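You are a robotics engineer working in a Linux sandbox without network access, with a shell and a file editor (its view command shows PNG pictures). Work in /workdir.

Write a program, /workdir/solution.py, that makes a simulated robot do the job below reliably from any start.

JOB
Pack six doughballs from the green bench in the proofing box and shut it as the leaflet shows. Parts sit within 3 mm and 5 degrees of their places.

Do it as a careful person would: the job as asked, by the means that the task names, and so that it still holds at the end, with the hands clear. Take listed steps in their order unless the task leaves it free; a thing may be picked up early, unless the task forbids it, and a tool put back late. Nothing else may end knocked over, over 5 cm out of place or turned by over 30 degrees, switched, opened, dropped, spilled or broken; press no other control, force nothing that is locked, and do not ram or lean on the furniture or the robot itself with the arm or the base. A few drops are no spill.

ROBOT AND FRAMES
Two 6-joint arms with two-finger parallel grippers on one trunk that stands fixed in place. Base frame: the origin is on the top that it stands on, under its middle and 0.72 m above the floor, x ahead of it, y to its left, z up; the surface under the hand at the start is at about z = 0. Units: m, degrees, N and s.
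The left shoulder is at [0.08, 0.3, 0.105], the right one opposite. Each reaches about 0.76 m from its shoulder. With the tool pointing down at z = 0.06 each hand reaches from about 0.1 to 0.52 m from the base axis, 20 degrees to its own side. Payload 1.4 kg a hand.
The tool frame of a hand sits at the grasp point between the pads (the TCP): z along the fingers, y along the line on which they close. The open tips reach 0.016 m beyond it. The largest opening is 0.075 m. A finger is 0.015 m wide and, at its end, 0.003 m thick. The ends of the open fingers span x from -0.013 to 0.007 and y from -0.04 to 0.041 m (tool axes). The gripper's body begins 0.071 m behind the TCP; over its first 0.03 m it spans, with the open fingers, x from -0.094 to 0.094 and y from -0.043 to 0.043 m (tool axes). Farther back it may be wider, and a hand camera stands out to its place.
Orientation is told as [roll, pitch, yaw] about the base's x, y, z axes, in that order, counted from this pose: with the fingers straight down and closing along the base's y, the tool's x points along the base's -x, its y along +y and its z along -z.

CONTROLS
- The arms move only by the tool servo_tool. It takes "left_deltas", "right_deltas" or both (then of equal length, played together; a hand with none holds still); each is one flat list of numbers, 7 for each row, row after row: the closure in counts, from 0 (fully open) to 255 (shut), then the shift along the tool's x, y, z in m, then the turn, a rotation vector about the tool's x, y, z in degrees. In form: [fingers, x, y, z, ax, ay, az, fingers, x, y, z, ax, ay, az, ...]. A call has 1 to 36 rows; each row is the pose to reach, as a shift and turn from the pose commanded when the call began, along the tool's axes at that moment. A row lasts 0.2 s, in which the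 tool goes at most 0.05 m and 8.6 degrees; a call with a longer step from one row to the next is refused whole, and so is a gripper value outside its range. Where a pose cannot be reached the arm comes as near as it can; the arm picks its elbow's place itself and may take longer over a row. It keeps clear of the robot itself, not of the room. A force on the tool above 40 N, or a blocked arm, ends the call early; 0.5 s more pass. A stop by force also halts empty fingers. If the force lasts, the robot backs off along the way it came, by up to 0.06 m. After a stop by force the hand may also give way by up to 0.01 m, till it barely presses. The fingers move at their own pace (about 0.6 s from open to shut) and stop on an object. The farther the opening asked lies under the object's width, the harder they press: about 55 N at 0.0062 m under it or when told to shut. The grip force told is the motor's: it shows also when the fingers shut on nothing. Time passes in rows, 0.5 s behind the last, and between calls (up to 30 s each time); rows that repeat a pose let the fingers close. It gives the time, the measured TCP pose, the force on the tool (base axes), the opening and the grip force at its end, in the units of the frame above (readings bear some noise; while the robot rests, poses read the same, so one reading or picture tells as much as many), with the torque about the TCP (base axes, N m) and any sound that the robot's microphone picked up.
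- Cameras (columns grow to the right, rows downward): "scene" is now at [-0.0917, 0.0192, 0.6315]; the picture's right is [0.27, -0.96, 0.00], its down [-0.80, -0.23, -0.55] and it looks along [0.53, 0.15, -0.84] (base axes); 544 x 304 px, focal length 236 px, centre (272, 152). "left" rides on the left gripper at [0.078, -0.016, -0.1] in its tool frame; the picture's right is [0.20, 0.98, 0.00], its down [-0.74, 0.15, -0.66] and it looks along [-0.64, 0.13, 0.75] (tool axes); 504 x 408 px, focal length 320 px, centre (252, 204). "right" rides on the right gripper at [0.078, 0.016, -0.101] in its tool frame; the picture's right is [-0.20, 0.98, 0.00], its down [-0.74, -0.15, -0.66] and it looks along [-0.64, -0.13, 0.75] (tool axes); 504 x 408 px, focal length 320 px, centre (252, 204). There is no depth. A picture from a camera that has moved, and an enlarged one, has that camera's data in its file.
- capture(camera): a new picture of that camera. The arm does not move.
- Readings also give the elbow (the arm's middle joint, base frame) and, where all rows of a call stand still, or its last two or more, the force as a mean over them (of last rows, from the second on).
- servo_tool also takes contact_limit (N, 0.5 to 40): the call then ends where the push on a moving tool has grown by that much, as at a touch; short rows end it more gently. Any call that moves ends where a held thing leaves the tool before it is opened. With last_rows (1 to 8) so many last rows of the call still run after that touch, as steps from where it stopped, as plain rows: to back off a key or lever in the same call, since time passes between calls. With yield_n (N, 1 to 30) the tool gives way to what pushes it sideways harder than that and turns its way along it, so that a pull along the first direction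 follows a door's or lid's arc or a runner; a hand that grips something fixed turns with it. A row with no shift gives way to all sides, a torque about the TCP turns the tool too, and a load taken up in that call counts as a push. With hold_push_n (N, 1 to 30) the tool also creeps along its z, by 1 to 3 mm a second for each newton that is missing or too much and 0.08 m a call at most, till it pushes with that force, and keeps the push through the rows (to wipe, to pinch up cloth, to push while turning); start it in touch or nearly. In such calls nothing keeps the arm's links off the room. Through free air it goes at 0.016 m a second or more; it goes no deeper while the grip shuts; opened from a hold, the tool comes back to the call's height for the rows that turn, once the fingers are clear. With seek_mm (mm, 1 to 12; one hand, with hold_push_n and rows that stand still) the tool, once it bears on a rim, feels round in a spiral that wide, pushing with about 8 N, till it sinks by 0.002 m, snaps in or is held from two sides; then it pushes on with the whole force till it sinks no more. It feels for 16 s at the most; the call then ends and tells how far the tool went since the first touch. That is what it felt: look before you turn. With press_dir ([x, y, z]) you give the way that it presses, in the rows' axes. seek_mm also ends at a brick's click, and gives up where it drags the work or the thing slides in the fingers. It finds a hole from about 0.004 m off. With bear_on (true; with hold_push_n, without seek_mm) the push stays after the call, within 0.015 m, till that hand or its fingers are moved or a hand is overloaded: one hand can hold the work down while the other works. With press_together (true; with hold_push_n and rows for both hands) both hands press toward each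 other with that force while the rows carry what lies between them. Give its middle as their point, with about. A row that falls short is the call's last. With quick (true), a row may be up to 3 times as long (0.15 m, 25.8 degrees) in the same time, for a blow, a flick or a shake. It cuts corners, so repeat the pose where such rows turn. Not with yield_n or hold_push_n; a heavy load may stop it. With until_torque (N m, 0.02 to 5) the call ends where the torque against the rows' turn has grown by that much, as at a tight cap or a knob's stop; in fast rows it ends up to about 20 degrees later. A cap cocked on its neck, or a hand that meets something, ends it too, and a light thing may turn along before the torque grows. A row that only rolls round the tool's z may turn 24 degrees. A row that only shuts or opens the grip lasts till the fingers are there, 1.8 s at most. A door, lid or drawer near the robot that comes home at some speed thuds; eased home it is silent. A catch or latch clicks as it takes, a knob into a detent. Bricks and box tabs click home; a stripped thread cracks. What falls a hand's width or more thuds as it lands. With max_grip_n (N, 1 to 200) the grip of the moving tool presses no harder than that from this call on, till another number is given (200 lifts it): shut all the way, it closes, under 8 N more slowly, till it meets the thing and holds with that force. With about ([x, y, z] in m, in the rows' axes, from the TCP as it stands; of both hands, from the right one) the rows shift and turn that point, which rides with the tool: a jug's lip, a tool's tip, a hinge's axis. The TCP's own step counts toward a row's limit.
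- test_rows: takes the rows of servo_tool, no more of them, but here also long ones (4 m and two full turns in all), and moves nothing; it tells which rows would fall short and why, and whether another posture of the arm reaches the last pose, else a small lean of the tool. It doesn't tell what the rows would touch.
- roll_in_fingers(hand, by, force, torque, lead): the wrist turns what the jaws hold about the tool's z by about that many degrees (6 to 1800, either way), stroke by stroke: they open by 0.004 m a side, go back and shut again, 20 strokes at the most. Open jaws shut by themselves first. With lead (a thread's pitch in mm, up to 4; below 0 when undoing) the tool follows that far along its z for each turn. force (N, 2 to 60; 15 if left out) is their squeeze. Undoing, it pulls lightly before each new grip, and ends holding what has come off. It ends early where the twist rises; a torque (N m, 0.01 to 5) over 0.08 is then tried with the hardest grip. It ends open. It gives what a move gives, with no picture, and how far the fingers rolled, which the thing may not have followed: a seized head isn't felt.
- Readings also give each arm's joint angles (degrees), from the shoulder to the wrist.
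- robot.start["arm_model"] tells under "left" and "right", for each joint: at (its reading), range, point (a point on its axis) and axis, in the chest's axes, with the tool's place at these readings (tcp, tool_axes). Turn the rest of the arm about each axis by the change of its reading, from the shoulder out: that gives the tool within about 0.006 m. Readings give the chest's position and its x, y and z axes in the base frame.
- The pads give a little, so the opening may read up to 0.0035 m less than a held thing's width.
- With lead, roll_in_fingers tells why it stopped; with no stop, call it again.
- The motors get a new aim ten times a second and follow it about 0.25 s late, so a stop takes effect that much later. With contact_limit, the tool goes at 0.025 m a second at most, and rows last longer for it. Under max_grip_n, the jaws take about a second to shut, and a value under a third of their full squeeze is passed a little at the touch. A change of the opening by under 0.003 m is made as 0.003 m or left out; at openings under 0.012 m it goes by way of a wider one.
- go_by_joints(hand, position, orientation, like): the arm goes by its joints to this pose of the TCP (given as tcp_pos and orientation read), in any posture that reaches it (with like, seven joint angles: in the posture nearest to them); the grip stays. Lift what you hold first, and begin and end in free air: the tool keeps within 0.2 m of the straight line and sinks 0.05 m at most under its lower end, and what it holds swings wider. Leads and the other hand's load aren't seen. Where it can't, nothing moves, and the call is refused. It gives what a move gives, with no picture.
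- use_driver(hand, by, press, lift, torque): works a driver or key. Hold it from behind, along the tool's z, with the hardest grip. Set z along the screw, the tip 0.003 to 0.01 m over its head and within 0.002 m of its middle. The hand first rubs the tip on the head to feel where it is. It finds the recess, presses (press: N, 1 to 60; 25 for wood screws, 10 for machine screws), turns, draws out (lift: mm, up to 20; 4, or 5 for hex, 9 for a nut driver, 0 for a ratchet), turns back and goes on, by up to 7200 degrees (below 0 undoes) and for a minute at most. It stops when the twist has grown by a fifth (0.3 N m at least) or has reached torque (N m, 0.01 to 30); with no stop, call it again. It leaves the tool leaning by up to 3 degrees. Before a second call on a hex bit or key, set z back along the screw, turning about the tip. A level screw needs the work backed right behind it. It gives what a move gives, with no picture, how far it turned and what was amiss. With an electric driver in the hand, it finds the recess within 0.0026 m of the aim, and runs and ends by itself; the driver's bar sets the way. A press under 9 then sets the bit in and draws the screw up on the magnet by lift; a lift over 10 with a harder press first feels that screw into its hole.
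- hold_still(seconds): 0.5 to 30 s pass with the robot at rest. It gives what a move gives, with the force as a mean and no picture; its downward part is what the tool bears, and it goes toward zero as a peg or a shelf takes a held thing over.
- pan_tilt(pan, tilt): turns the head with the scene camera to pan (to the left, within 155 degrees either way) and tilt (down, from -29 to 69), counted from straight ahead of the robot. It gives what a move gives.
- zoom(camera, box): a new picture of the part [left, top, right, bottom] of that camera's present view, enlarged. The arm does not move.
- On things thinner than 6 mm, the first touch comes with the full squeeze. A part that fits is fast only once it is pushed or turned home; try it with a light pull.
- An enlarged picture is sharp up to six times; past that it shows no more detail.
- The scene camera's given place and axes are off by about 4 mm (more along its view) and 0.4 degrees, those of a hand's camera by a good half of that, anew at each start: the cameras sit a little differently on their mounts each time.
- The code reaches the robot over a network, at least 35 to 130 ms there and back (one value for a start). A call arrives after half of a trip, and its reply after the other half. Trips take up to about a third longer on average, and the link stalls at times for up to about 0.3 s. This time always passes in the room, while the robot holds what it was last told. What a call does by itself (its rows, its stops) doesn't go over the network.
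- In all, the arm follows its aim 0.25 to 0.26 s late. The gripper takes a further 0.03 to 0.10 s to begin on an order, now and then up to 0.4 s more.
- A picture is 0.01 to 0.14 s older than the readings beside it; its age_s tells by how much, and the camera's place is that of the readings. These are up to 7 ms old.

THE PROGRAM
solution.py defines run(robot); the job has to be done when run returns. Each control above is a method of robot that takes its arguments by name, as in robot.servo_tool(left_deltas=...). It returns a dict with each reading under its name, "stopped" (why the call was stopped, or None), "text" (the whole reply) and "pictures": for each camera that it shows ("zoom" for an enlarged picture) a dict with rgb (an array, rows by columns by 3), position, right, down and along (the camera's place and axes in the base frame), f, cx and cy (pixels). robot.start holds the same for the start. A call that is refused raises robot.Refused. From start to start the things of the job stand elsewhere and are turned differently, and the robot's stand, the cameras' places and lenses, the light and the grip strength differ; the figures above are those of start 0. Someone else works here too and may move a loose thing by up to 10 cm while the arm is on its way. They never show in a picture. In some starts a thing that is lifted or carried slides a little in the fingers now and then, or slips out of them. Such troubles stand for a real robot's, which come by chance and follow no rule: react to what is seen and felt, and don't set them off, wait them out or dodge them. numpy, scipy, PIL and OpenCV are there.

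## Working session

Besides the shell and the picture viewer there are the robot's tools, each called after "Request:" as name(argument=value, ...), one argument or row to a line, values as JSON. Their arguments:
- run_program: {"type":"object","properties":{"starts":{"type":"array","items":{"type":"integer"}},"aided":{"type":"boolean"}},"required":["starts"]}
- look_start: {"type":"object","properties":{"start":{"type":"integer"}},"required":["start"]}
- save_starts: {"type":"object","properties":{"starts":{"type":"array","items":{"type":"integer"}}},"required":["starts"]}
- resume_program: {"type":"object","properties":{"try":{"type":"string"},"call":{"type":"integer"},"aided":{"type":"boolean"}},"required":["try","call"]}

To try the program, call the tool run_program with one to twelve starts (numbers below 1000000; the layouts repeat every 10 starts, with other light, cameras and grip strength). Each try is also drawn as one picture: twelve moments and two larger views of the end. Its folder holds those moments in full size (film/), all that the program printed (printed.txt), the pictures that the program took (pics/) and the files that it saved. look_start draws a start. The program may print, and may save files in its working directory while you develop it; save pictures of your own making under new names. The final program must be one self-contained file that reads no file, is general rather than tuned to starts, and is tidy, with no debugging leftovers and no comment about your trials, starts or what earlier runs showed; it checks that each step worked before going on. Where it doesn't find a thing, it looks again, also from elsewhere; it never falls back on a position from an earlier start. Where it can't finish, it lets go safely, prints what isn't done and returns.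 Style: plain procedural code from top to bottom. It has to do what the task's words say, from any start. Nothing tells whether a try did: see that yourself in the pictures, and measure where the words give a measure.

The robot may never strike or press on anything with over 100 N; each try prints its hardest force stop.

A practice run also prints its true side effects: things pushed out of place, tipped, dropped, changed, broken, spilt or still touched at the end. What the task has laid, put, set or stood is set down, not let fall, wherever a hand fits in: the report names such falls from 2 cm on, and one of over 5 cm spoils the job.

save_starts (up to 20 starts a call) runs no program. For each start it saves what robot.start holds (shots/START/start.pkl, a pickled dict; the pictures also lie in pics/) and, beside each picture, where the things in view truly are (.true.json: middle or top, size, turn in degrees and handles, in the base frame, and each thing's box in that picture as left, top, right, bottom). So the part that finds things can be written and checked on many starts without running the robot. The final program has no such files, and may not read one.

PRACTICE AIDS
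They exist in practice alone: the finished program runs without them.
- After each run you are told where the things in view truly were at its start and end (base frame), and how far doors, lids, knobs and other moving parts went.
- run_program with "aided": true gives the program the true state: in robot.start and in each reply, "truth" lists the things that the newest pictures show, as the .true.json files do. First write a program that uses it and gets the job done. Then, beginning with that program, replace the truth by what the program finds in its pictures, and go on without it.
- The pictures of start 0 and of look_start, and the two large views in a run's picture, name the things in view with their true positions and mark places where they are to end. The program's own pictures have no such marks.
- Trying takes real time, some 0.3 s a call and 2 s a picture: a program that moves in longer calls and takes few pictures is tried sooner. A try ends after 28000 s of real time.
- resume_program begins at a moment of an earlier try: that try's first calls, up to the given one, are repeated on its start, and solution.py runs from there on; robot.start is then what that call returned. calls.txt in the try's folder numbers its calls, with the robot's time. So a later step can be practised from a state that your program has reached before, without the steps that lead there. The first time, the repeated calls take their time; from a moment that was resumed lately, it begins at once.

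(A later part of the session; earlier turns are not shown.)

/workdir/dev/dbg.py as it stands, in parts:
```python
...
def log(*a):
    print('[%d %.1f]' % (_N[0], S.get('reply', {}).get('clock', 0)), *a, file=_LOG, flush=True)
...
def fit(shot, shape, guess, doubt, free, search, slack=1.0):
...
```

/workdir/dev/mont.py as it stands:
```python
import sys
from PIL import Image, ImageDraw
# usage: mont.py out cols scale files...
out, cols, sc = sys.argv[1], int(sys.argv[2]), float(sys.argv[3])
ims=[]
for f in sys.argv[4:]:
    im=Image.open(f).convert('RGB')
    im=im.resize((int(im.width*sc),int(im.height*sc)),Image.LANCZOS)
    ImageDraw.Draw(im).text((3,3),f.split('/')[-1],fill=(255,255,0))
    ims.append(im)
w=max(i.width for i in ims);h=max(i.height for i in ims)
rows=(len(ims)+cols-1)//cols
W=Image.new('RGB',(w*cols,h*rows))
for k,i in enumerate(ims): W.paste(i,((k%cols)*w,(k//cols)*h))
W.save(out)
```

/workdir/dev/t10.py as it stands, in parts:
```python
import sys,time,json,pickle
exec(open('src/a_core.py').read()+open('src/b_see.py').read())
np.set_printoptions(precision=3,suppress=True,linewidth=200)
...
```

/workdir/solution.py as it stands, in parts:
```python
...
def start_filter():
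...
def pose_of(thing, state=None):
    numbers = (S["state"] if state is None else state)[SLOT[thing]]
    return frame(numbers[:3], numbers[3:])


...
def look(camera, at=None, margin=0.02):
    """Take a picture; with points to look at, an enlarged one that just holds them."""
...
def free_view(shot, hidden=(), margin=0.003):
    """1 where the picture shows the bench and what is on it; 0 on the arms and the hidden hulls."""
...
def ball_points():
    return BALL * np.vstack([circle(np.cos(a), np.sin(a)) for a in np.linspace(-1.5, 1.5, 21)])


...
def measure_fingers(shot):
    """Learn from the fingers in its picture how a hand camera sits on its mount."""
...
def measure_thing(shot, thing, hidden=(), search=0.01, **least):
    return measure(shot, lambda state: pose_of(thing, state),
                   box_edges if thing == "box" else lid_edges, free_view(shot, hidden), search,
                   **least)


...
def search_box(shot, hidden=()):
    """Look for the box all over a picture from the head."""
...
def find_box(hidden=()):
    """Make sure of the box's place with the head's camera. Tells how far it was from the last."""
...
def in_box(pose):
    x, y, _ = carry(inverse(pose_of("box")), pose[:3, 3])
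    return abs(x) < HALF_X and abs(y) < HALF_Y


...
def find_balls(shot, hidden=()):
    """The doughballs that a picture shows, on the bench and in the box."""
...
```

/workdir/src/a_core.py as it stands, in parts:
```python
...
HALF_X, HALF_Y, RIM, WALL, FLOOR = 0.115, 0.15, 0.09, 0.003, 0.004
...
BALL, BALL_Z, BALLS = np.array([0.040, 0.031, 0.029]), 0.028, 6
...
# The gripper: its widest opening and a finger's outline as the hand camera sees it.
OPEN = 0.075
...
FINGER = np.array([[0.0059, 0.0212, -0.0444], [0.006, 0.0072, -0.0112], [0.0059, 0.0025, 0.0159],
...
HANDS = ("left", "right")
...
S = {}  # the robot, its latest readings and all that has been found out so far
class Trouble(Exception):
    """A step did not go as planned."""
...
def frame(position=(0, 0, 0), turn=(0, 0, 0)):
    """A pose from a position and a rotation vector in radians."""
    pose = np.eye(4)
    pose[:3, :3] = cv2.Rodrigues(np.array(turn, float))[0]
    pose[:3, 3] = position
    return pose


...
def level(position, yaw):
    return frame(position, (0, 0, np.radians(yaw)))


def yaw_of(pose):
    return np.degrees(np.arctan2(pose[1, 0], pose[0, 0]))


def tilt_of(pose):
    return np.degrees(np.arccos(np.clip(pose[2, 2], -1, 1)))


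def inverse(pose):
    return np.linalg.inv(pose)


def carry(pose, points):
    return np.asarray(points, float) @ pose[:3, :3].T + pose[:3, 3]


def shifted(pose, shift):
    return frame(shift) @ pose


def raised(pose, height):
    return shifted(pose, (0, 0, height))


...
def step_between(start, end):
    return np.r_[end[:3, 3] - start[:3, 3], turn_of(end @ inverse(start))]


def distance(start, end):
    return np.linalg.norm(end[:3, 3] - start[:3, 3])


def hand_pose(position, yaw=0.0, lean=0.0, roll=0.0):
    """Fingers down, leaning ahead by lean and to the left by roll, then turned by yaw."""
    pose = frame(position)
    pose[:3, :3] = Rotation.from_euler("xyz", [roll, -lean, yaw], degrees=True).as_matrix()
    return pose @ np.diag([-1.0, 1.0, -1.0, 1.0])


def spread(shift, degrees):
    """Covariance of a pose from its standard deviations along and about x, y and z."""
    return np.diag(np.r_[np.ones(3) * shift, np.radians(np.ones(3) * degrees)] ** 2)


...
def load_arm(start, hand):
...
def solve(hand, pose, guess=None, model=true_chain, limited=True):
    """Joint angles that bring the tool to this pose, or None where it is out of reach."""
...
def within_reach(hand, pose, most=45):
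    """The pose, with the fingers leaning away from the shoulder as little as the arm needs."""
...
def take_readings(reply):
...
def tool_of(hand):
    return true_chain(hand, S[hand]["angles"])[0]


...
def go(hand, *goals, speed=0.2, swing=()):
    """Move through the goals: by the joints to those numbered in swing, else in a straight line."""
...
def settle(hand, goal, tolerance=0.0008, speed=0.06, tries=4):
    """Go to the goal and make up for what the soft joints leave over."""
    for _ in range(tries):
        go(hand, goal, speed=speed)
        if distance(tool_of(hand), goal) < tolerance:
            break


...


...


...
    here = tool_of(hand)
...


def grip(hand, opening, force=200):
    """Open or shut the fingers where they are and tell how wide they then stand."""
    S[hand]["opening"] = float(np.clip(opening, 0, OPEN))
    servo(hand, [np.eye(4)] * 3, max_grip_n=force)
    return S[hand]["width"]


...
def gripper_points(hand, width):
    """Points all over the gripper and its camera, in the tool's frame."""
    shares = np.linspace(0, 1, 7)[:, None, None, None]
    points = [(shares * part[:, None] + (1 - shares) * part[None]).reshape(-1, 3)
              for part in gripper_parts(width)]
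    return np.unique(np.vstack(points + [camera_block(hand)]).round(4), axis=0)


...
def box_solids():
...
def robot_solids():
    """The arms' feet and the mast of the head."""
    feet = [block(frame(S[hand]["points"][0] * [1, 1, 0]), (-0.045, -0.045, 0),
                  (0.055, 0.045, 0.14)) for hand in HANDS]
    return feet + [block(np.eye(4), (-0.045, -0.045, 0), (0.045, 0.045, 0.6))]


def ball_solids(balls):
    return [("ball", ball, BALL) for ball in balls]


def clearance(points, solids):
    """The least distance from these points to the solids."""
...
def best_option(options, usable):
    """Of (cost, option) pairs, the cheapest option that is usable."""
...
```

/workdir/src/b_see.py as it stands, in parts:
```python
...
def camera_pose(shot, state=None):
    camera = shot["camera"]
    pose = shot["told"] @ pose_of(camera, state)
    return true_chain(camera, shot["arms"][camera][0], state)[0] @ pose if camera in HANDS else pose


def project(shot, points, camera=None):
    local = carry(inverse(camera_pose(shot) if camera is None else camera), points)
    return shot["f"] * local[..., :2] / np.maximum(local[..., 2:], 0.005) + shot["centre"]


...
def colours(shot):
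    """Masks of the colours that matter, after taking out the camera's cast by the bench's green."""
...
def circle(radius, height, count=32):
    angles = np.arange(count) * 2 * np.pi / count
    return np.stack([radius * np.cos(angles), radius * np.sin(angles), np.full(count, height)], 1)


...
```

View /workdir/pics/a.png

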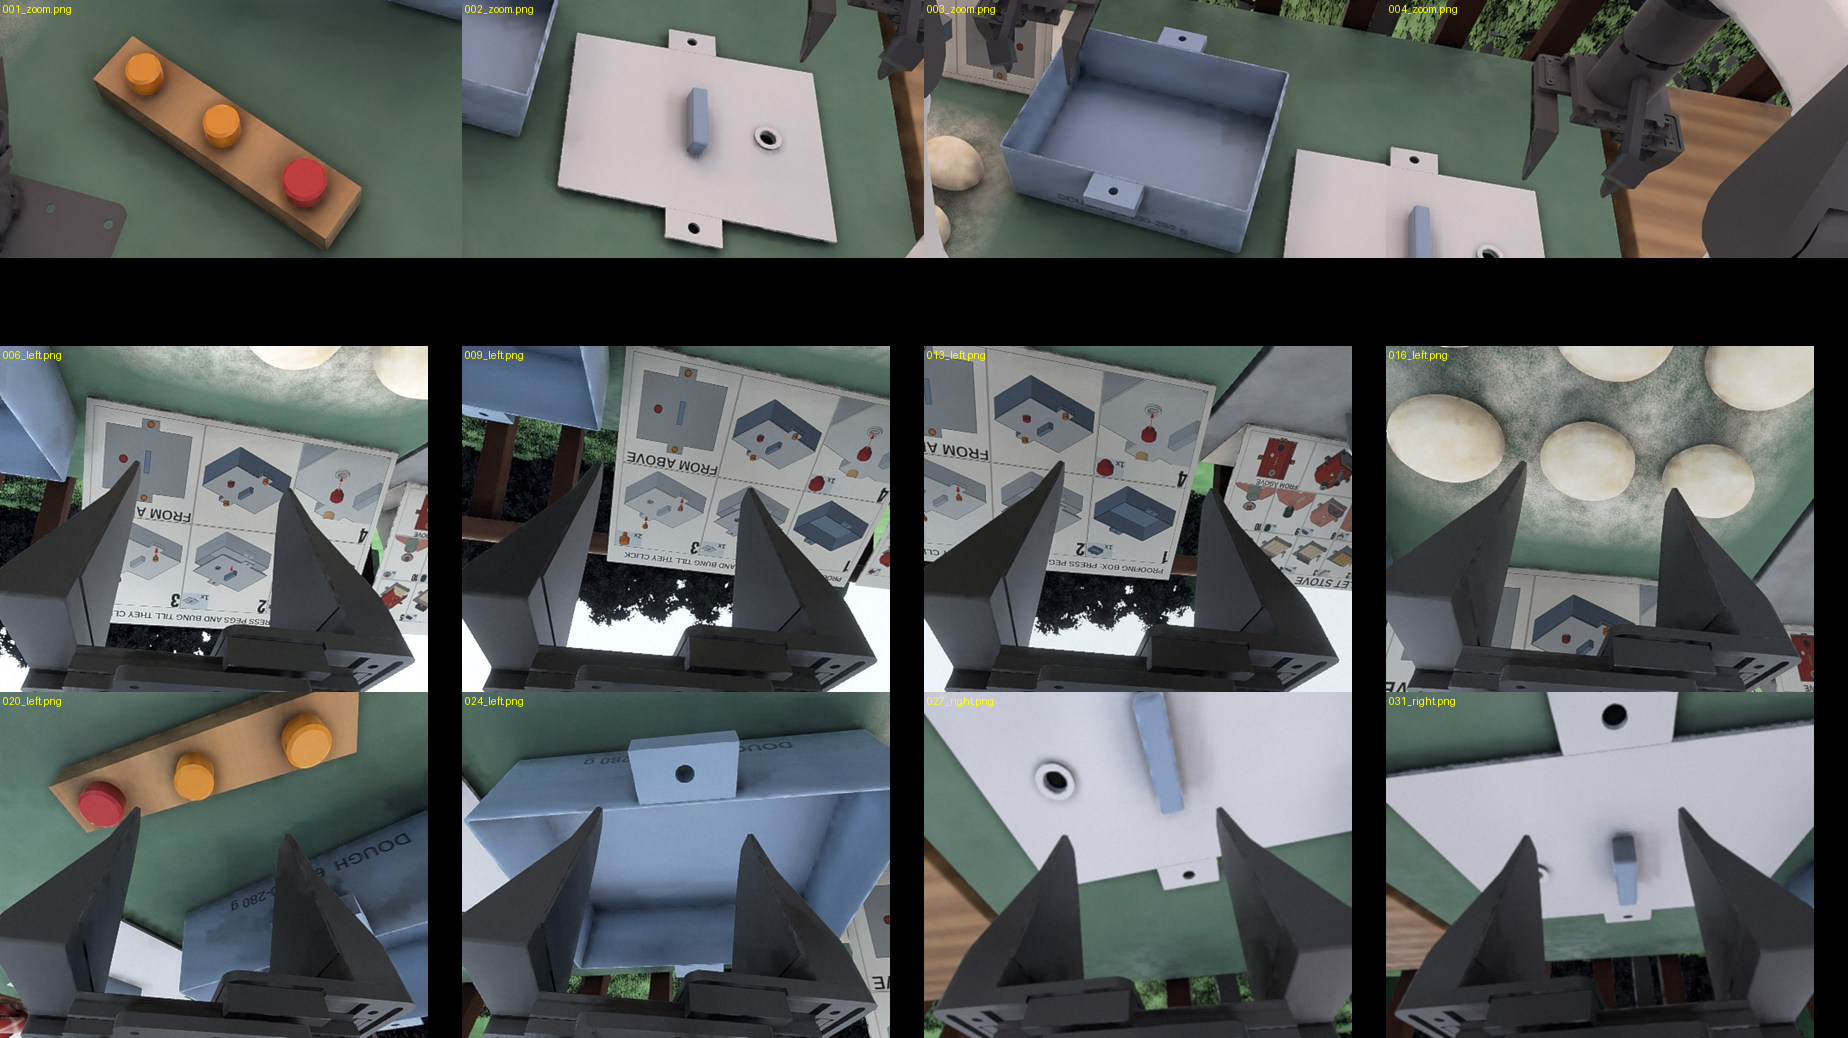

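```bash
cd /workdir && python3 - <<'E'
import re
p='src/a_core.py'; s=open(p).read()
old=s[s.index('def travel('):s.index('def grip(')]
new='''def bearing_of(hand, pose):
    x, y, _ = pose[:3, 3] - S[hand]["points"][0]
    return np.degrees(np.arctan2(y, x))


def drawn_in(hand, pose, radius=0.26):
    """The pose, brought to within this radius of the shoulder."""
    ahead = (pose[:3, 3] - S[hand]["points"][0]) * (1, 1, 0)
    return shifted(pose, ahead * min(0, radius / np.linalg.norm(ahead) - 1))


def travel(hand, goal, height=CRUISE, speed=0.2):
    """Go up to this height, over to the goal and down to it. Wide swings are made drawn in."""
    here = tool_of(hand)
    start, end = (raised(pose, max(0, height - pose[2, 3])) for pose in (here, goal))
    before, after = [start] * int(here[2, 3] < height - 0.01), [end]
    if abs(bearing_of(hand, start) - bearing_of(hand, end)) > 30:
        before, after = before + [drawn_in(hand, start)], [drawn_in(hand, end), end]
    go(hand, *[within_reach(hand, pose) for pose in before + after + [goal]], speed=speed,
       swing=[len(before)])


'''
s=s.replace(old,new)
s=s.replace('''OPEN = 0.075
''','''OPEN = 0.075
CRUISE = 0.145  # the height at which a hand passes over the box
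''')
open(p,'w').write(s)
E
cat > src/c_dough.py <<'E'
# ---------------------------------------------------------------- the doughballs

def note_balls(shot):
    """Bring the list of loose doughballs up to date with a picture; gives those that it shows."""
    seen = [ball for ball in find_balls(shot) if not in_box(ball)]
    S["loose"] = seen + [ball for ball in S["loose"]
                         if all(distance(ball, other) > 0.045 for other in seen)]
    return seen


def search_balls():
    """Swing the left hand's camera across the bench till a loose doughball shows."""
    for bearing in (55, 20, 90, -15, -50):
        spot = S["left"]["points"][0] + 0.22 * level((0, 0, 0), bearing)[:3, 0]
        travel("left", hand_pose((*spot[:2], CRUISE + 0.02), bearing, 10))
        note_balls(look("scene"))
        note_balls(look("left"))
        if S["loose"]:
            return
    raise Trouble("no further doughball is to be seen")


def count_packed():
    """Look into the box with the head's camera; notes the balls in the box's frame."""
    find_box()
    balls = [ball for ball in find_balls(S["last scene"]) if in_box(ball)]
    S["packed"] = [inverse(pose_of("box")) @ ball for ball in balls]
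    return len(balls)


def ball_grasp(ball):
    """A grasp across the ball's waist that keeps the hand off all else."""
    others = [other for other in S["loose"] if distance(other, ball) > 0.045]
    solids = box_solids() + robot_solids() + ball_solids(others)
    points, options = gripper_points("left", OPEN), []
    ahead = (yaw_of(ball) - bearing_of("left", ball) + 90) % 180 - 90 + bearing_of("left", ball)
    for turn in (0, -10, 10, -20, 20, 180, 170, 190):
        for lean in (0, 10, -10, 20, 30, 40):
            pose = hand_pose((*ball[:2, 3], BALL_Z + 0.003), ahead + turn, lean)
            room = clearance(carry(pose, points), solids)
            if room > 0.001:
                options.append((abs(np.sin(np.radians(turn))) * 6 + (turn > 90) + abs(lean) / 15
                                + 300 * max(0, 0.01 - room), pose))
    return best_option(options, lambda pose: solve("left", pose) is not None)


def pick_ball():
    """Take up a loose doughball, with a last look from just above it."""
    ball = min(S["loose"], key=lambda ball: distance(ball, pose_of("box")))
    for _ in range(4):
        grasp = ball_grasp(ball)
        S["loose"] = [other for other in S["loose"] if other is not ball]
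        if grasp is None:
            raise Trouble("a doughball lies where the hand can't take it")
        hover = raised(grasp, 0.062)
        near = distance(tool_of("left"), hover) < 0.04
        travel("left", hover, hover[2, 3] if near else CRUISE)
        expected = ball
        ball = min(note_balls(look("left")), key=lambda b: distance(b, expected), default=None)
        if ball is None:
            raise Trouble("a doughball is not where it was")
        grasp = ball_grasp(ball)
        if grasp is not None and distance(ball, expected) < 0.012 and \
                np.linalg.norm(step_between(hover, grasp)[3:]) < 0.4:
            break
    else:
        raise Trouble("a doughball's place stays in doubt")
    S["loose"] = [other for other in S["loose"] if other is not ball]
    settle("left", raised(grasp, 0.05), 0.0015)
    settle("left", grasp, 0.002)
    grip("left", 0, DOUGH_GRIP)
    if not holds_ball():
        raise Trouble("the fingers missed the doughball")
    S["in hand"] = inverse(tool_of("left")) @ ball


def holds_ball():
    return 0.045 < S["left"]["width"] < 0.073


def ball_place():
    """A free place on the box's floor, as the pose of the hand that holds the ball there."""
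    box, width = pose_of("box"), S["left"]["width"]
    solids = box_solids() + ball_solids([box @ ball for ball in S["packed"]])
    points = np.vstack([gripper_points("left", min(OPEN, width + 0.008)),
                        carry(S["in hand"], ball_points())])
    slots = np.array([(x, y) for x in (0.045, -0.047) for y in (-0.078, 0, 0.078)])
    options = []
    for rank, slot in enumerate(slots):
        for dx, dy in np.mgrid[-2:3, -2:3].reshape(2, -1).T * 0.008:
            middle = carry(box, (slot[0] + dx, slot[1] + dy, FLOOR + BALL_Z + 0.003))
            if clearance(middle[None], solids) < BALL[1]:
                continue
            for lean in (0, 10, 20):
                pose = hand_pose(middle, yaw_of(box), lean)
                pose = shifted(pose, middle - carry(pose, S["in hand"][:3, 3]))
                room = clearance(carry(pose, points), solids)
                if room > -0.002:
                    options.append((0.1 * rank + 40 * np.hypot(dx, dy) + lean / 100
                                    + 400 * max(0, 0.006 - room), pose))
    place = best_option(options, lambda pose: solve("left", pose) is not None)
    if place is None:
        raise Trouble("the hand finds no room in the box")
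    return place


def see_ball_in_hand(shot):
    tool = tool_of("left")
    result = fit(shot, ball_edges, tool @ S["in hand"], spread(0.005, 10), free_view(shot), 0.012, 2)
    if result["share"] > 0.6:
        S["in hand"] = inverse(tool) @ result["pose"]


def place_ball():
    """Set the doughball down in the box, with a last look from just above it."""
    for _ in range(4):
        travel("left", raised(ball_place(), CRUISE - FLOOR - BALL_Z - 0.006), speed=0.15)
        if not holds_ball():
            raise Trouble("a doughball slipped from the fingers")
        shot = look("left")
        see_ball_in_hand(shot)
        hidden = [carry(tool_of("left") @ S["in hand"], ball_points())]
        if measure_thing(shot, "box", hidden) or find_box(hidden) < 0.006:
            break
    place = ball_place()
    settle("left", within_reach("left", raised(place, CRUISE - place[2, 3])), 0.002)
    go("left", raised(place, 0.012), speed=0.1)
    settle("left", place, 0.0015, 0.04)
    grip("left", S["left"]["width"] + 0.009, DOUGH_GRIP)
    go("left", within_reach("left", raised(tool_of("left"), CRUISE - place[2, 3])), speed=0.12)
    S["left"]["opening"] = OPEN


def pack_dough():
    for _ in range(BALLS + 6):
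        rest("left")
        if count_packed() >= BALLS:
            return
        try:
            note_balls(look("scene"))
            if not S["loose"]:
                search_balls()
            pick_ball()
            place_ball()
        except Trouble as trouble:
            print("trying again:", trouble)
            let_go("left")
    raise Trouble("not all six doughballs are in the box")


E
cat > src/z_run.py <<'E'
# ---------------------------------------------------------------- the job

def rest(hand):
    """Take the hand out of the way, off to its own side."""
    side = 1 if hand == "left" else -1
    spot = S[hand]["points"][0] + 0.22 * level((0, 0, 0), 45 * side)[:3, 0]
    travel(hand, hand_pose((*spot[:2], CRUISE), 45 * side))


def let_go(hand):
    grip(hand, OPEN, DOUGH_GRIP)


def set_up(robot):
    S.clear()
    S.update(robot=robot, loose=[], packed=[])
    for hand in HANDS:
        load_arm(robot.start, hand)
    start_filter()
    take_readings(robot.pan_tilt(pan=12, tilt=55))
    for hand in HANDS:
        measure_fingers(look(hand))
    if not search_box(look("scene")):
        raise Trouble("the box is not to be seen")
    find_box()
    measure_thing(S["last left"], "box", search=0.02)


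def run(robot):
    set_up(robot)
    pack_dough()
E
sed -i 's/^CRUISE = 0.145.*/&\nDOUGH_GRIP = 4.5  # N, well under what leaves a dent/' src/a_core.py
cat > dev/build.sh <<'E'
#!/bin/bash
# usage: build.sh [dev]
cd /workdir
python3 - "$@" <<'P'
import sys,glob
s='\n\n\n'.join(open(f).read().strip('\n') for f in sorted(glob.glob('src/*.py')))+'\n'
if len(sys.argv)>1:
    s+='\nTRACED="find_box search_box count_packed note_balls pick_ball place_ball ball_grasp ball_place rest let_go search_balls see_ball_in_hand find_lid search_lid lid_grasp lid_rest take_lid set_lid_down lid_error find_plugs pick_plug plug_plan aim_plug press_plug plug_error see_plug_in_hand see_lid_in_hand".split()\n'+open('dev/dbg.py').read()
    for extra in sys.argv[2:]: s+=open(extra).read()
open('solution.py','w').write(s)
compile(s,'solution.py','exec')
P
E
chmod +x dev/build.sh; dev/build.sh dev; wc -l solution.py
```

```text
1119 solution.py
```

Request:
run_program(
  starts=[0],
)

```text
start 0: the program ran to its end; ended at 145 s after 109 calls; force stops 0; side effects: none; picture: runs/008_start0/film.png
truly, at the start (base frame, m): doughball middle [0.209, 0.512, 0.028]; proofing box top [0.41, 0.16, 0.004], turned -93.0 degrees; doughball middle [0.307, 0.624, 0.028]; doughball middle [0.307, 0.398, 0.028]; doughball middle [0.209, 0.624, 0.028]; doughball middle [0.209, 0.399, 0.028]; proofing box middle [0.41, 0.16, 0.045], turned -93.0 degrees; proofing box lid middle [0.355, -0.183, 0.019], turned -87.0 degrees; vent bung middle [0.129, 0.093, 0.029], turned 161.0 degrees; locking peg middle [0.173, 0.215, 0.027], turned 161.0 degrees; locking peg middle [0.151, 0.154, 0.027], turned 161.0 degrees; red towel middle [0.299, -0.548, 0.022], its own corners [[0.256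, -0.653, 0.026], [0.387, -0.613, 0.003], [0.309, -0.586, 0.06], [0.2, -0.44, 0.003]], 19% lying open; proofing leaflet middle [0.564, 0.54, 0.133], turned -90.0 degrees; peg block middle [0.151, 0.154, 0.013], turned 161.0 degrees
truly, at the end (base frame, m): doughball middle [0.452, 0.075, 0.033]; proofing box top [0.41, 0.16, 0.004], turned -93.0 degrees; doughball middle [0.476, 0.172, 0.032]; doughball middle [0.209, 0.399, 0.028]; doughball middle [0.307, 0.51, 0.027]; proofing box middle [0.41, 0.16, 0.045], turned -93.0 degrees; proofing box lid middle [0.355, -0.183, 0.019], turned -87.0 degrees; vent bung middle [0.129, 0.093, 0.029], turned 161.0 degrees; locking peg middle [0.173, 0.215, 0.027], turned 161.0 degrees; locking peg middle [0.151, 0.154, 0.027], turned 161.0 degrees; doughball middle [0.209, 0.512, 0.028]; doughball middle [0.307, 0.624, 0.028]; fire grate middle [0.243, 0.852, 0.018], turned 0.0 degrees; proofing leaflet middle [0.564, 0.54, 0.133], turned -90.0 degrees; red towel middle [0.299, -0.548, 0.022], its own corners [[0.256, -0.653, 0.026], [0.387, -0.613, 0.003], [0.309, -0.586, 0.06], [0.2, -0.44, 0.003]], 19% lying open; fire brick middle [0.267, 0.937, 0.011], turned -90.0 degrees
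trying again: a doughball is not where it was
trying again: a doughball is not where it was
trying again: a doughball slipped from the fingers
trying again: a doughball is not where it was
trying again: a doughball slipped from the fingers
trying again: a doughball is not where it was
trying again: a doughball is not where it was
trying again: a doughball is not where it was
trying again: a doughball is not where it was
trying again: a doughball is not where it was
trying again: a doughball is not where it was
trying again: a doughball is not where it was
Traceback (most recent call last):
  File "solution.py", line 1112, in run
    _run(_Spy(robot))
    ~~~~^^^^^^^^^^^^^
  File "solution.py", line 1037, in run
    pack_dough()
    ~~~~~~~~~~^^
  File "solution.py", line 1004, in pack_dough
    raise Trouble("not all six doughballs are in the box")
<run_path>.Trouble: not all six doughballs are in the box
```

```bash
cd /workdir && cut -c1-230 runs/008_start0/log.txt | head -70; ls runs/008_start0/ov | tr '\n' ' '
```

```text
[1 0.0]   pan_tilt left 0 {'pan': 12, 'tilt': 55} [0.3973, 0.2969, 0.1328] [-0.3, 0.1, 0.2] F [-0.3, -0.2, 0.1] w 0.075 0.0  
[2 1.1]    fit left f320 <lambda> (0.3971 0.2950 0.1309 yaw -179.8 tilt 179.6) n 97 share 0.95 step [-0.2 -1.9 -1.9 -0.1 -0.  -0. ] sd [0.1 0.1 0.3 0.1 0.2 0.2]
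[3 1.1]    fit right f320 <lambda> (0.3959 -0.2956 0.1317 yaw 179.8 tilt 179.5) n 100 share 0.98 step [-2.6  1.9  0.6  0.1 -0.2 -0. ] sd [0.1 0.1 0.2 0.1 0.2 0.2]
[4 1.1] > search_box
[4 1.1]    fit scene f236 box_edges (0.4042 0.1651 0.0054 yaw -2.5 tilt 0.3) n 660 share 0.85 step [-0.8  0.1  5.4  0.  -0.3 -2.5] sd [0.8 0.4 0.9 0.2 0.2 0.1]
[4 1.1] < search_box True (cpu 0.2)
[4 1.1] > find_box
[5 1.1]    fit scene f641 box_edges (0.4038 0.1663 -0.0015 yaw -2.4 tilt 0.2) n 713 share 0.90 step [ 1.2  1.1 -1.5  0.1  0.2  0.1] sd [0.3 0.1 0.3 0.1 0.1 0. ]
[5 1.1] < find_box 0.002568958320201431 (cpu 0.1)
[5 1.1]    fit left f320 box_edges (0.3982 0.1590 -0.0006 yaw -3.2 tilt 2.1) n 107 share 0.88 step [-6.7 -5.9 -0.7 -1.   1.8 -0.8] sd [3.7 0.6 3.  0.5 1.5 0.4]
[5 1.1] > rest left
[6 1.1]   servo_tool left 11  [0.2192, 0.4521, 0.1421] [-0.7, 1.7, 44.8] F [-0.2, 0.0, 0.1] w 0.075 0.0  
[6 4.8] < rest None (cpu 0.0)
[6 4.8] > count_packed
[6 4.8] > find_box
[7 4.8]    fit scene f641 box_edges (0.4047 0.1631 -0.0003 yaw -2.5 tilt 0.1) n 772 share 0.91 step [ 0.1  0.1 -0.3  0.   0.1  0. ] sd [0.2 0.1 0.2 0.1 0.  0. ]
[7 4.8] < find_box 0.0004906300635194039 (cpu 0.1)
[7 4.8] < count_packed 0 (cpu 0.2)
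[8 4.8] > note_balls
[8 4.8] < note_balls [(0.2960 0.3964 0.0285 yaw 91.3 tilt 0.3), (0.2047 0.3944 0.0280 yaw 71.3 tilt 0.1), (0.2984 0.5076 0.0282 yaw 80.6 tilt 0.0)] (cpu 0.1)
[8 4.8] > pick_ball
[8 4.8] > ball_grasp (0.2960 0.3964 0.0285 yaw 91.3 tilt 0.3)
[8 4.8] < ball_grasp (0.2960 0.3964 0.0310 yaw -88.7 tilt 180.0) (cpu 0.1)
[9 4.8]   servo_tool left 11  [0.2963, 0.39, 0.0924] [0.9, 1.9, 90.0] F [0.4, 1.1, 0.5] w 0.075 0.0  
[10 8.2] > note_balls
[10 8.2] < note_balls [] (cpu 0.0)
[10 8.2] < pick_ball RAISED Trouble('a doughball is not where it was')
[10 8.2] > let_go left
[11 8.2]   servo_tool left 3 {'max_grip_n': 4.5} [0.2962, 0.3903, 0.0919] [1.0, 2.0, 90.1] F [-0.8, -1.0, 0.7] w 0.075 0.1  {'left_mean force': [-0.43, -0.19, 0.46], 'right_mean force': [-0.2, -0.15, 0.13]}
[11 9.6] < let_go None (cpu 0.0)
[11 9.6] > rest left
[12 9.6]   servo_tool left 11  [0.2199, 0.4507, 0.1423] [-1.1, 2.0, 44.6] F [0.9, 1.0, -0.2] w 0.075 0.0  
[12 12.4] < rest None (cpu 0.0)
[12 12.4] > count_packed
[12 12.4] > find_box
[13 12.4]    fit scene f641 box_edges (0.4051 0.1631 -0.0001 yaw -2.5 tilt 0.0) n 773 share 0.91 step [ 0.   0.  -0.1  0.   0.   0. ] sd [0.2 0.1 0.2 0.1 0.  0. ]
[13 12.4] < find_box 0.0002234382200929086 (cpu 0.1)
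[13 12.4] < count_packed 0 (cpu 0.2)
[14 12.4] > note_balls
[14 12.4] < note_balls [(0.2962 0.3969 0.0285 yaw 90.5 tilt 0.4), (0.2048 0.3943 0.0281 yaw 71.5 tilt 0.1)] (cpu 0.1)
[14 12.4] > pick_ball
[14 12.4] > ball_grasp (0.2962 0.3969 0.0285 yaw 90.5 tilt 0.4)
[14 12.4] < ball_grasp (0.2962 0.3969 0.0310 yaw -89.5 tilt 180.0) (cpu 0.1)
[15 12.4]   servo_tool left 11  [0.2959, 0.3921, 0.0911] [1.0, 2.0, 89.5] F [-0.2, 0.7, 1.2] w 0.075 0.1  
[16 15.8] > note_balls
[16 15.8] < note_balls [] (cpu 0.1)
[16 15.8] < pick_ball RAISED Trouble('a doughball is not where it was')
[16 15.8] > let_go left
[17 15.8]   servo_tool left 3 {'max_grip_n': 4.5} [0.2958, 0.392, 0.091] [1.0, 2.0, 89.5] F [-1.7, 0.7, 0.7] w 0.075 0.0  {'left_mean force': [0.0, 0.23, 1.03], 'right_mean force': [-0.17, 0.07, -0.09]}
[17 17.2] < let_go None (cpu 0.0)
[17 17.2] > rest left
[18 17.2]   servo_tool left 11  [0.2202, 0.4497, 0.1424] [-0.7, 2.0, 44.9] F [-0.6, 0.5, -0.8] w 0.075 0.2  
[18 20.0] < rest None (cpu 0.0)
[18 20.0] > count_packed
[18 20.0] > find_box
[19 20.0]    fit scene f641 box_edges (0.4053 0.1630 -0.0001 yaw -2.5 tilt 0.0) n 771 share 0.91 step [ 0.   0.  -0.1  0.   0.   0. ] sd [0.2 0.1 0.2 0.1 0.  0. ]
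[19 20.0] < find_box 0.00014462100438772385 (cpu 0.1)
[19 20.0] < count_packed 0 (cpu 0.2)
[20 20.0] > note_balls
[20 20.0] < note_balls [(0.3003 0.3926 0.0283 yaw 44.7 tilt 0.2), (0.2046 0.3940 0.0284 yaw 71.0 tilt 0.0)] (cpu 0.1)
[20 20.0] > pick_ball
[20 20.0] > ball_grasp (0.3003 0.3926 0.0283 yaw 44.7 tilt 0.2)
[20 20.0] < ball_grasp (0.3003 0.3926 0.0310 yaw -135.3 tilt 180.0) (cpu 0.1)
[21 20.0]   servo_tool left 5  [0.2985, 0.3896, 0.0912] [-0.4, 2.2, 43.4] F [-0.7, -0.6, 2.1] w 0.075 0.1  
[22 22.2] > note_balls
[22 22.2] < note_balls [(0.2071 0.5025 0.0284 yaw 84.7 tilt 0.2), (0.2082 0.3988 0.0280 yaw 101.3 tilt 0.1)] (cpu 0.2)
[22 22.2] > ball_grasp (0.2082 0.3988 0.0280 yaw 101.3 tilt 0.1)
[22 22.2] < ball_grasp (0.2082 0.3988 0.0310 yaw -78.7 tilt 180.0) (cpu 0.1)
[22 22.2] > ball_grasp (0.2082 0.3988 0.0280 yaw 101.3 tilt 0.1)
[22 22.2] < ball_grasp (0.2082 0.3988 0.0310 yaw -78.7 tilt 180.0) (cpu 0.1)
002_left.jpg 003_right.jpg 004_scene.jpg 005_scene.jpg 007_scene.jpg 008_scene.jpg 010_left.jpg 013_scene.jpg 014_scene.jpg 016_left.jpg 019_scene.jpg 020_scene.jpg 022_left.jpg 024_left.jpg 026_left.jpg 033_scene.jpg 034_scene.jpg 036_left.jpg 038_left.jpg 041_scene.jpg 042_scene.jpg 044_left.jpg 046_left.jpg 048_left.jpg 055_scene.jpg 056_scene.jpg 058_left.jpg 060_left.jpg 062_left.jpg 065_scene.jpg 066_scene.jpg 068_left.jpg 071_scene.jpg 072_scene.jpg 074_left.jpg 077_scene.jpg 078_scene.jpg 080_left.jpg 082_left.jpg 085_scene.jpg 086_scene.jpg 088_left.jpg 090_left.jpg 093_scene.jpg 094_scene.jpg 096_left.jpg 098_left.jpg 101_scene.jpg 102_scene.jpg 104_left.jpg 106_left.jpg 108_left.jpg 
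```

```bash
cd /workdir && python3 dev/mont.py pics/a.png 4 0.8 runs/008_start0/ov/{008_scene,010_left,022_left,024_left,026_left,036_left,038_left,046_left}.jpg; cut -c1-200 runs/008_start0/log.txt | sed -n '78,104p' | grep -v ball_grasp
```

```text
[25 26.2]   servo_tool left 9  [0.3034, 0.3865, 0.0915] [0.6, 2.1, 73.5] F [-0.4, 1.0, 1.5] w 0.075 0.0  
[26 29.0] > note_balls
[26 29.0] < note_balls [(0.3043 0.3934 0.0299 yaw 96.3 tilt 0.4), (0.2036 0.4998 0.0283 yaw 103.3 tilt 0.0)] (cpu 0.2)
[27 29.0]   servo_tool left 5  [0.3049, 0.3886, 0.0775] [1.6, 1.9, 95.3] F [1.8, -0.4, 1.3] w 0.075 0.0  
[28 30.9]   servo_tool left 6  [0.3037, 0.3882, 0.0298] [1.0, 1.6, 95.7] F [1.1, 1.0, 0.3] w 0.075 0.1  
[29 32.7]   servo_tool left 3 {'max_grip_n': 4.5} [0.3065, 0.3891, 0.0289] [0.5, 1.3, 96.0] F [1.1, 0.2, 0.0] w 0.0512 4.1  {'left_mean force': [0.46, 0.11, 0.63], 'right_mean force': [-0.02, -0.02, -
[29 35.9] < pick_ball None (cpu 1.0)
[29 35.9] > place_ball
[29 35.9] > ball_place
[29 35.9] < ball_place (0.4472 0.0809 0.0365 yaw 177.5 tilt 170.0) (cpu 0.4)
[30 35.9]   servo_tool left 32  [0.4432, 0.0828, 0.1381] [-2.3, -11.7, -3.1] F [-4.6, 2.9, -4.0] w 0.0438 2.2  
[30 43.3] < place_ball RAISED Trouble('a doughball slipped from the fingers')
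[30 43.3] > let_go left
[31 43.3]   servo_tool left 3 {'max_grip_n': 4.5} [0.444, 0.0832, 0.1386] [-2.6, -11.8, -2.9] F [-2.3, 1.6, -1.7] w 0.0748 0.0  {'left_mean force': [-3.29, 1.6, -1.95], 'right_mean force': [0.1, 0.03,
[31 44.7] < let_go None (cpu 0.0)
[31 44.7] > rest left
[32 44.7]   servo_tool left 16  [0.2198, 0.4499, 0.1424] [-1.1, 1.7, 44.3] F [-1.1, -1.5, -1.7] w 0.0748 0.0  
[32 48.6] < rest None (cpu 0.0)
[32 48.6] > count_packed
[32 48.6] > find_box
[33 48.6]    fit scene f641 box_edges (0.4054 0.1630 -0.0001 yaw -2.5 tilt 0.0) n 772 share 0.91 step [ 0.  -0.  -0.1  0.   0.  -0. ] sd [0.2 0.1 0.2 0.1 0.  0. ]
[33 48.6] < find_box 0.00010705945493022506 (cpu 0.1)
[33 48.6] < count_packed 0 (cpu 0.2)
[34 48.6] > note_balls
[34 48.6] < note_balls [(0.2044 0.3947 0.0280 yaw 75.0 tilt 0.2)] (cpu 0.1)
```

View /workdir/pics/a.png

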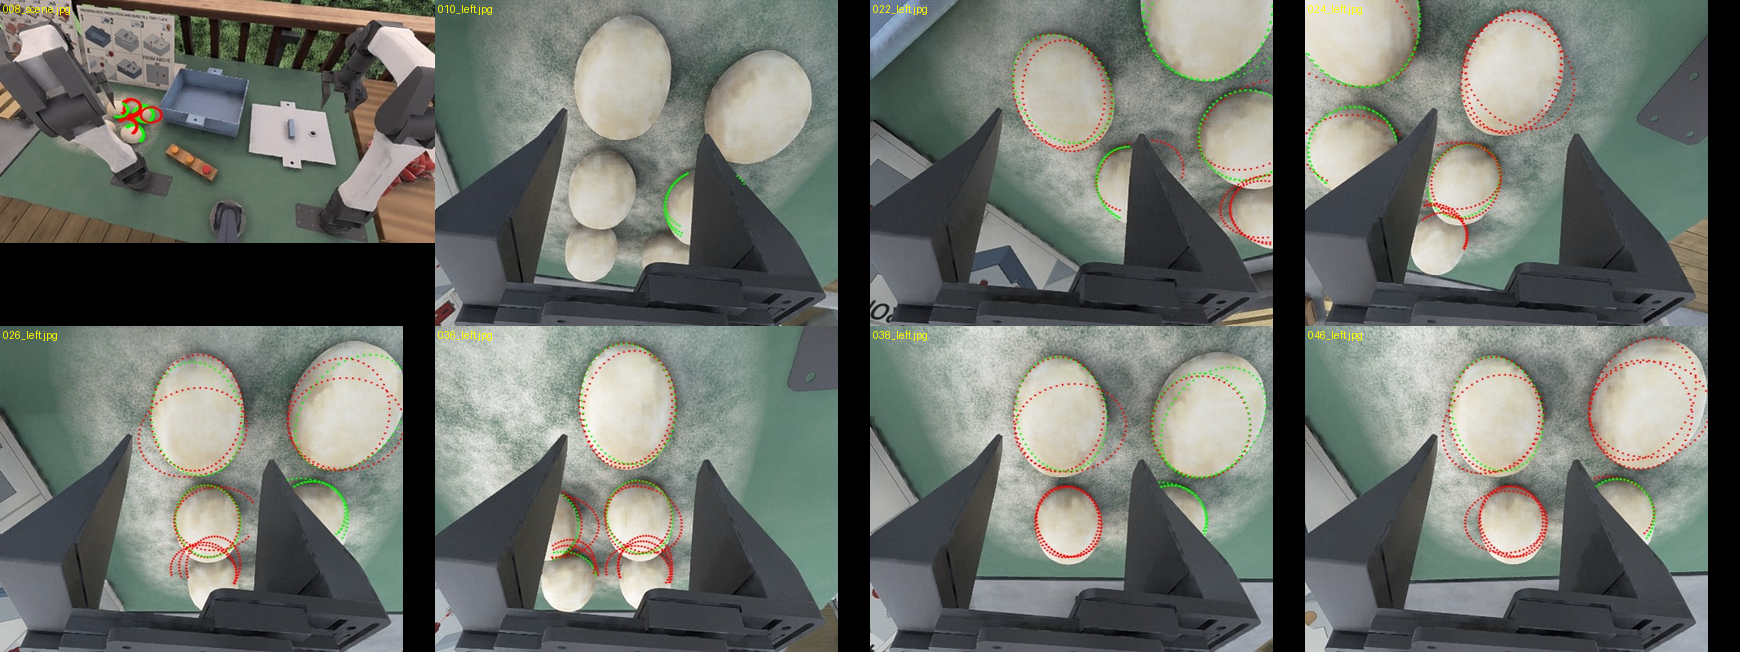

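```bash
cd /workdir && cat > dev/off.py <<'E'
import sys,time,json,pickle,glob
exec('\n'.join(open(f).read() for f in sorted(glob.glob('/workdir/src/*.py'))))
np.set_printoptions(precision=4,suppress=True,linewidth=220)
def show(T):
    return 'None' if T is None else '(%.4f %.4f %.4f yaw %.1f tilt %.1f)' % (*T[:3, 3], yaw_of(T), tilt_of(T))
_C={}
def shots(run):
    if run not in _C: _C[run]={s['n']:s for s in pickle.load(open(glob.glob(f'/workdir/runs/{run}*/shots.pkl')[0],'rb'))}
    return _C[run]
def load(run,n):
    s=dict(shots(run)[n]); S.clear(); S.update({k:(v.copy() if hasattr(v,'copy') else v) for k,v in s['S'].items()})
    s['rgb']=cv2.GaussianBlur(np.asarray(s['raw'],np.float32),(0,0),0.7)
    S['whole '+s['camera']]=min([q for q in shots(run).values() if q['camera']==s['camera']],key=lambda q:q['f'])
    return s
def draw(im,shot,shape,pose,col=(0,255,0)):
    cam=camera_pose(shot); e=shape(carry(inverse(pose),cam[:3,3]))
    for p in project(shot,carry(pose,e[:,:3])):
        cv2.circle(im,tuple(np.clip((p-0.5)*16,-1e5,1e5).astype(int)),12,col,-1,cv2.LINE_AA,4)
def sheet(ims,cols,sc=1,out='/workdir/pics/a.png'):
    ims=[cv2.resize(np.clip(i if i.ndim==3 else np.dstack([i]*3),0,255).astype(np.uint8),None,fx=sc,fy=sc,interpolation=cv2.INTER_AREA) for i in ims]
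    h=max(i.shape[0] for i in ims);w=max(i.shape[1] for i in ims);W=np.zeros((h*-(-len(ims)//cols),w*cols,3),np.uint8)
    for k,i in enumerate(ims): W[k//cols*h:k//cols*h+i.shape[0],k%cols*w:k%cols*w+i.shape[1]]=i
    cv2.imwrite(out,W[...,::-1])
E
cat > dev/t11.py <<'E'
exec(open('dev/off.py').read())
ims=[]
for n in (10,46):
    s=load('008',n); rgb=s['rgb']+4
    r,b=np.log(rgb[...,0]/rgb[...,1]),np.log(rgb[...,2]/rgb[...,1]); m=colours(s)
    print(S.get('cast left'))
    ims+=[s['raw'],128+700*r,128-700*b,m['dough']*255.]
sheet(ims,4,0.75)
E
python3 dev/t11.py; grep servo runs/008_start0/log.txt | cut -c1-150 | grep -v "w 0.07"; ls runs/008_start0/film; grep -A1 "> place_ball" runs/008_start0/log.txt | head
```

```text
(np.float32(0.029583737), np.float32(0.04394704))
(np.float32(-0.006898582), np.float32(0.039214432))
[29 32.7]   servo_tool left 3 {'max_grip_n': 4.5} [0.3065, 0.3891, 0.0289] [0.5, 1.3, 96.0] F [1.1, 0.2, 0.0] w 0.0512 4.1  {'left_mean force': [0.46,
[30 35.9]   servo_tool left 32  [0.4432, 0.0828, 0.1381] [-2.3, -11.7, -3.1] F [-4.6, 2.9, -4.0] w 0.0438 2.2  
[51 69.1]   servo_tool left 3 {'max_grip_n': 4.5} [0.215, 0.603, 0.0277] [-0.5, 1.9, 82.8] F [0.9, -0.6, 0.5] w 0.0517 3.6  {'left_mean force': [-0.07
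[52 71.5]   servo_tool left 34  [0.4439, 0.0865, 0.1392] [-2.1, -11.9, -3.1] F [-5.5, 3.4, -4.7] w 0.0413 4.7  
00_0s.png
01_12s.png
02_20s.png
03_43s.png
04_54s.png
05_71s.png
06_85s.png
07_98s.png
08_110s.png
09_119s.png
10_135s.png
11_145s.png
[29 35.9] > place_ball
[29 35.9] > ball_place
--
[51 71.5] > place_ball
[51 71.5] > ball_place
```

View /workdir/pics/a.png

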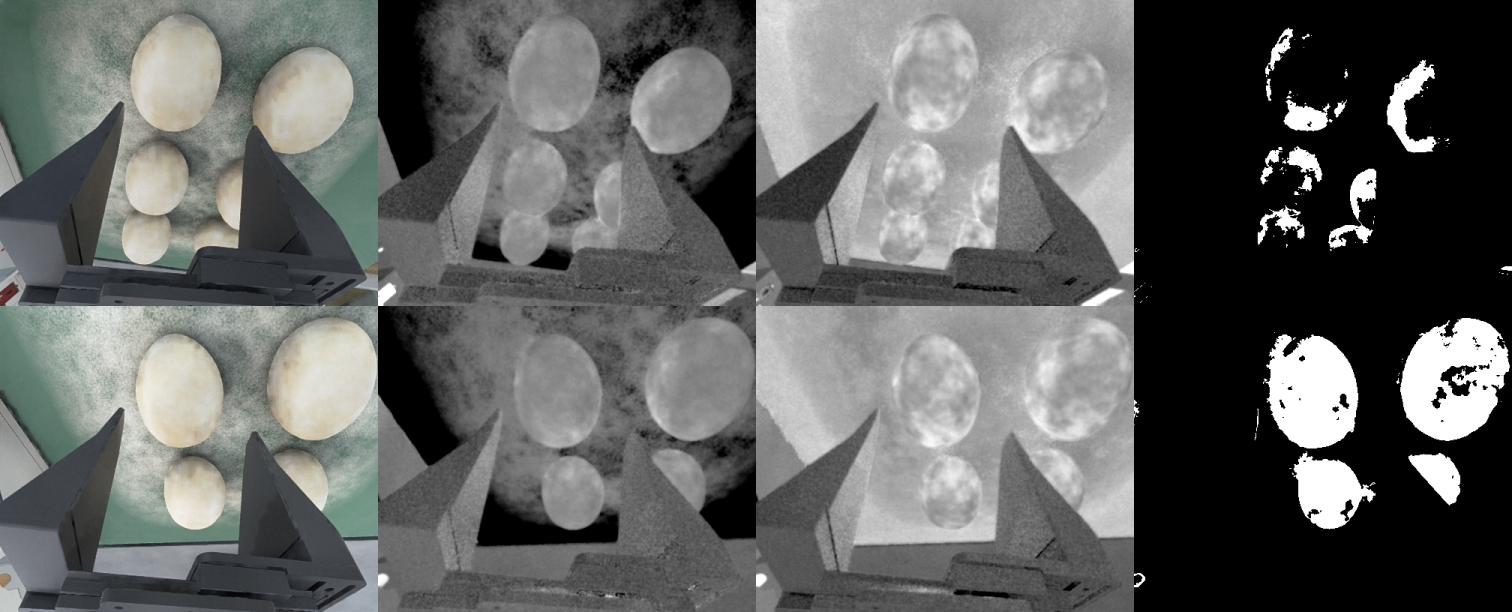

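```bash
cd /workdir && python3 -c "
from PIL import Image
for f in ('03_43s','05_71s'):
    print(Image.open('runs/008_start0/film/%s.png'%f).size)
"; python3 dev/mont.py pics/a.png 2 1 runs/008_start0/film/{03_43s,05_71s}.png
cat > dev/t12.py <<'E'
exec(open('dev/off.py').read())
# cast references over time and over starts
def refs(s):
    rgb=s['rgb']+4; r,b=np.log(rgb[...,0]/rgb[...,1]),np.log(rgb[...,2]/rgb[...,1])
    bench=(np.abs(r + 0.25) < 0.14) & (np.abs(b + 0.12) < 0.14) & (rgb[..., 1] > 70)
    f=(slice(350,400),slice(150,300))
    return np.round([np.median(r[f]),np.median(b[f]),np.median(rgb[f][...,1]),np.median(r[bench]),np.percentile(r[bench],25),np.median(b[bench]),bench.mean()],3)
for n in [k for k,v in shots('008').items() if v['camera']=='left'][:8]: print(n,refs(load('008',n)))
for k in range(8):
    st=pickle.load(open(f'shots/{k}/start.pkl','rb'))
    print(k,*[refs(dict(rgb=cv2.GaussianBlur(np.float32(st['pictures'][c]['rgb']),(0,0),.7))) for c in ('left','right')])
E
python3 dev/t12.py
```

```text
(640, 400)
(640, 400)
2 [-0.061  0.062 61.525 -0.253 -0.266 -0.1    0.1  ]
10 [-0.065  0.085 61.391 -0.205 -0.259 -0.091  0.2  ]
16 [-0.062  0.084 65.515 -0.206 -0.257 -0.091  0.195]
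22 [-0.05   0.055 53.942 -0.237 -0.26  -0.1    0.12 ]
24 [-0.065  0.076 67.104 -0.246 -0.266 -0.091  0.228]
26 [-0.061  0.075 61.78  -0.235 -0.258 -0.097  0.172]
36 [-0.053  0.061 67.601 -0.253 -0.272 -0.095  0.217]
38 [-0.049  0.06  61.718 -0.243 -0.26  -0.096  0.136]
0 [-0.06   0.062 65.416 -0.252 -0.265 -0.099  0.101] [-0.022  0.075 47.973 -0.24  -0.249 -0.091  0.276]
1 [-0.077  0.074 50.286 -0.269 -0.287 -0.056  0.116] [-0.048  0.05  69.889 -0.256 -0.265 -0.089  0.29 ]
2 [-0.035  0.062 44.946 -0.219 -0.234 -0.076  0.056] [-0.031  0.09  48.865 -0.249 -0.258 -0.075  0.219]
3 [-0.087  0.069 47.975 -0.258 -0.275 -0.082  0.121] [-0.018  0.066 47.482 -0.241 -0.249 -0.089  0.296]
4 [-0.066  0.08  49.681 -0.255 -0.269 -0.061  0.107] [-0.041  0.102 47.481 -0.261 -0.272 -0.064  0.281]
5 [-0.008 -0.004 53.086 -0.21  -0.222 -0.129  0.081] [-0.019  0.017 48.083 -0.247 -0.258 -0.124  0.195]
6 [-0.058  0.066 71.127 -0.25  -0.262 -0.088  0.112] [ 0.005  0.045 53.488 -0.222 -0.231 -0.106  0.321]
7 [-0.082  0.13  42.007 -0.287 -0.301 -0.01   0.111] [-0.065  0.137 54.325 -0.29  -0.298 -0.021  0.255]
```

View /workdir/pics/a.png

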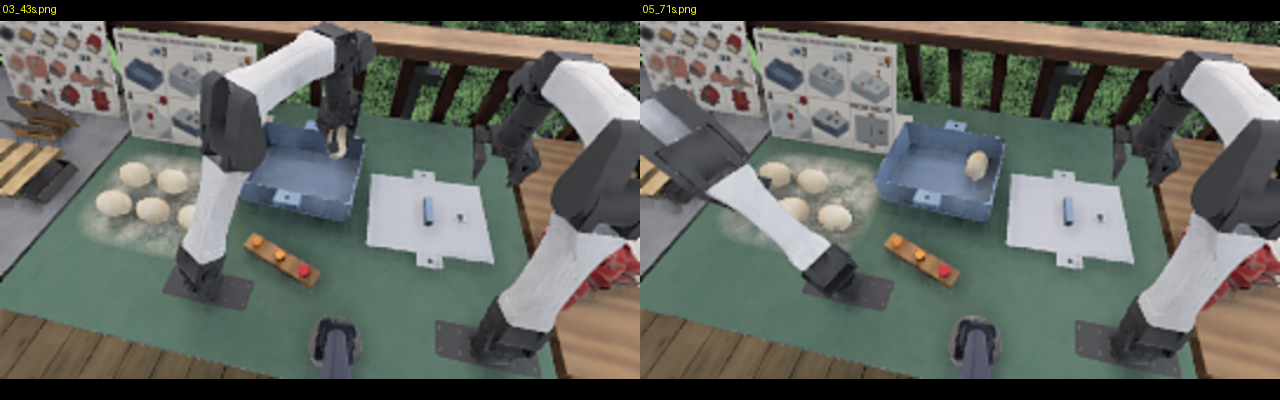

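```bash
cd /workdir && python3 - <<'E'
exec(open('dev/off.py').read())
ims=[]
for n in (33,55,101):
    s=load('008',n); ims.append(cv2.resize(s['raw'][40:230,170:400],None,fx=2,fy=2,interpolation=cv2.INTER_CUBIC))
sheet(ims,3)
E
grep -n "ball\|dough" -i runs/008_start0/printed.txt | head -3; sed -n 1,5p runs/008_start0/calls.txt | cut -c1-300
```

```text
1:trying again: a doughball is not where it was
2:trying again: a doughball is not where it was
3:trying again: a doughball slipped from the fingers
1 1.1 s pan_tilt
2 1.2 s capture
3 1.4 s capture
4 1.5 s capture
5 1.8 s zoom
```

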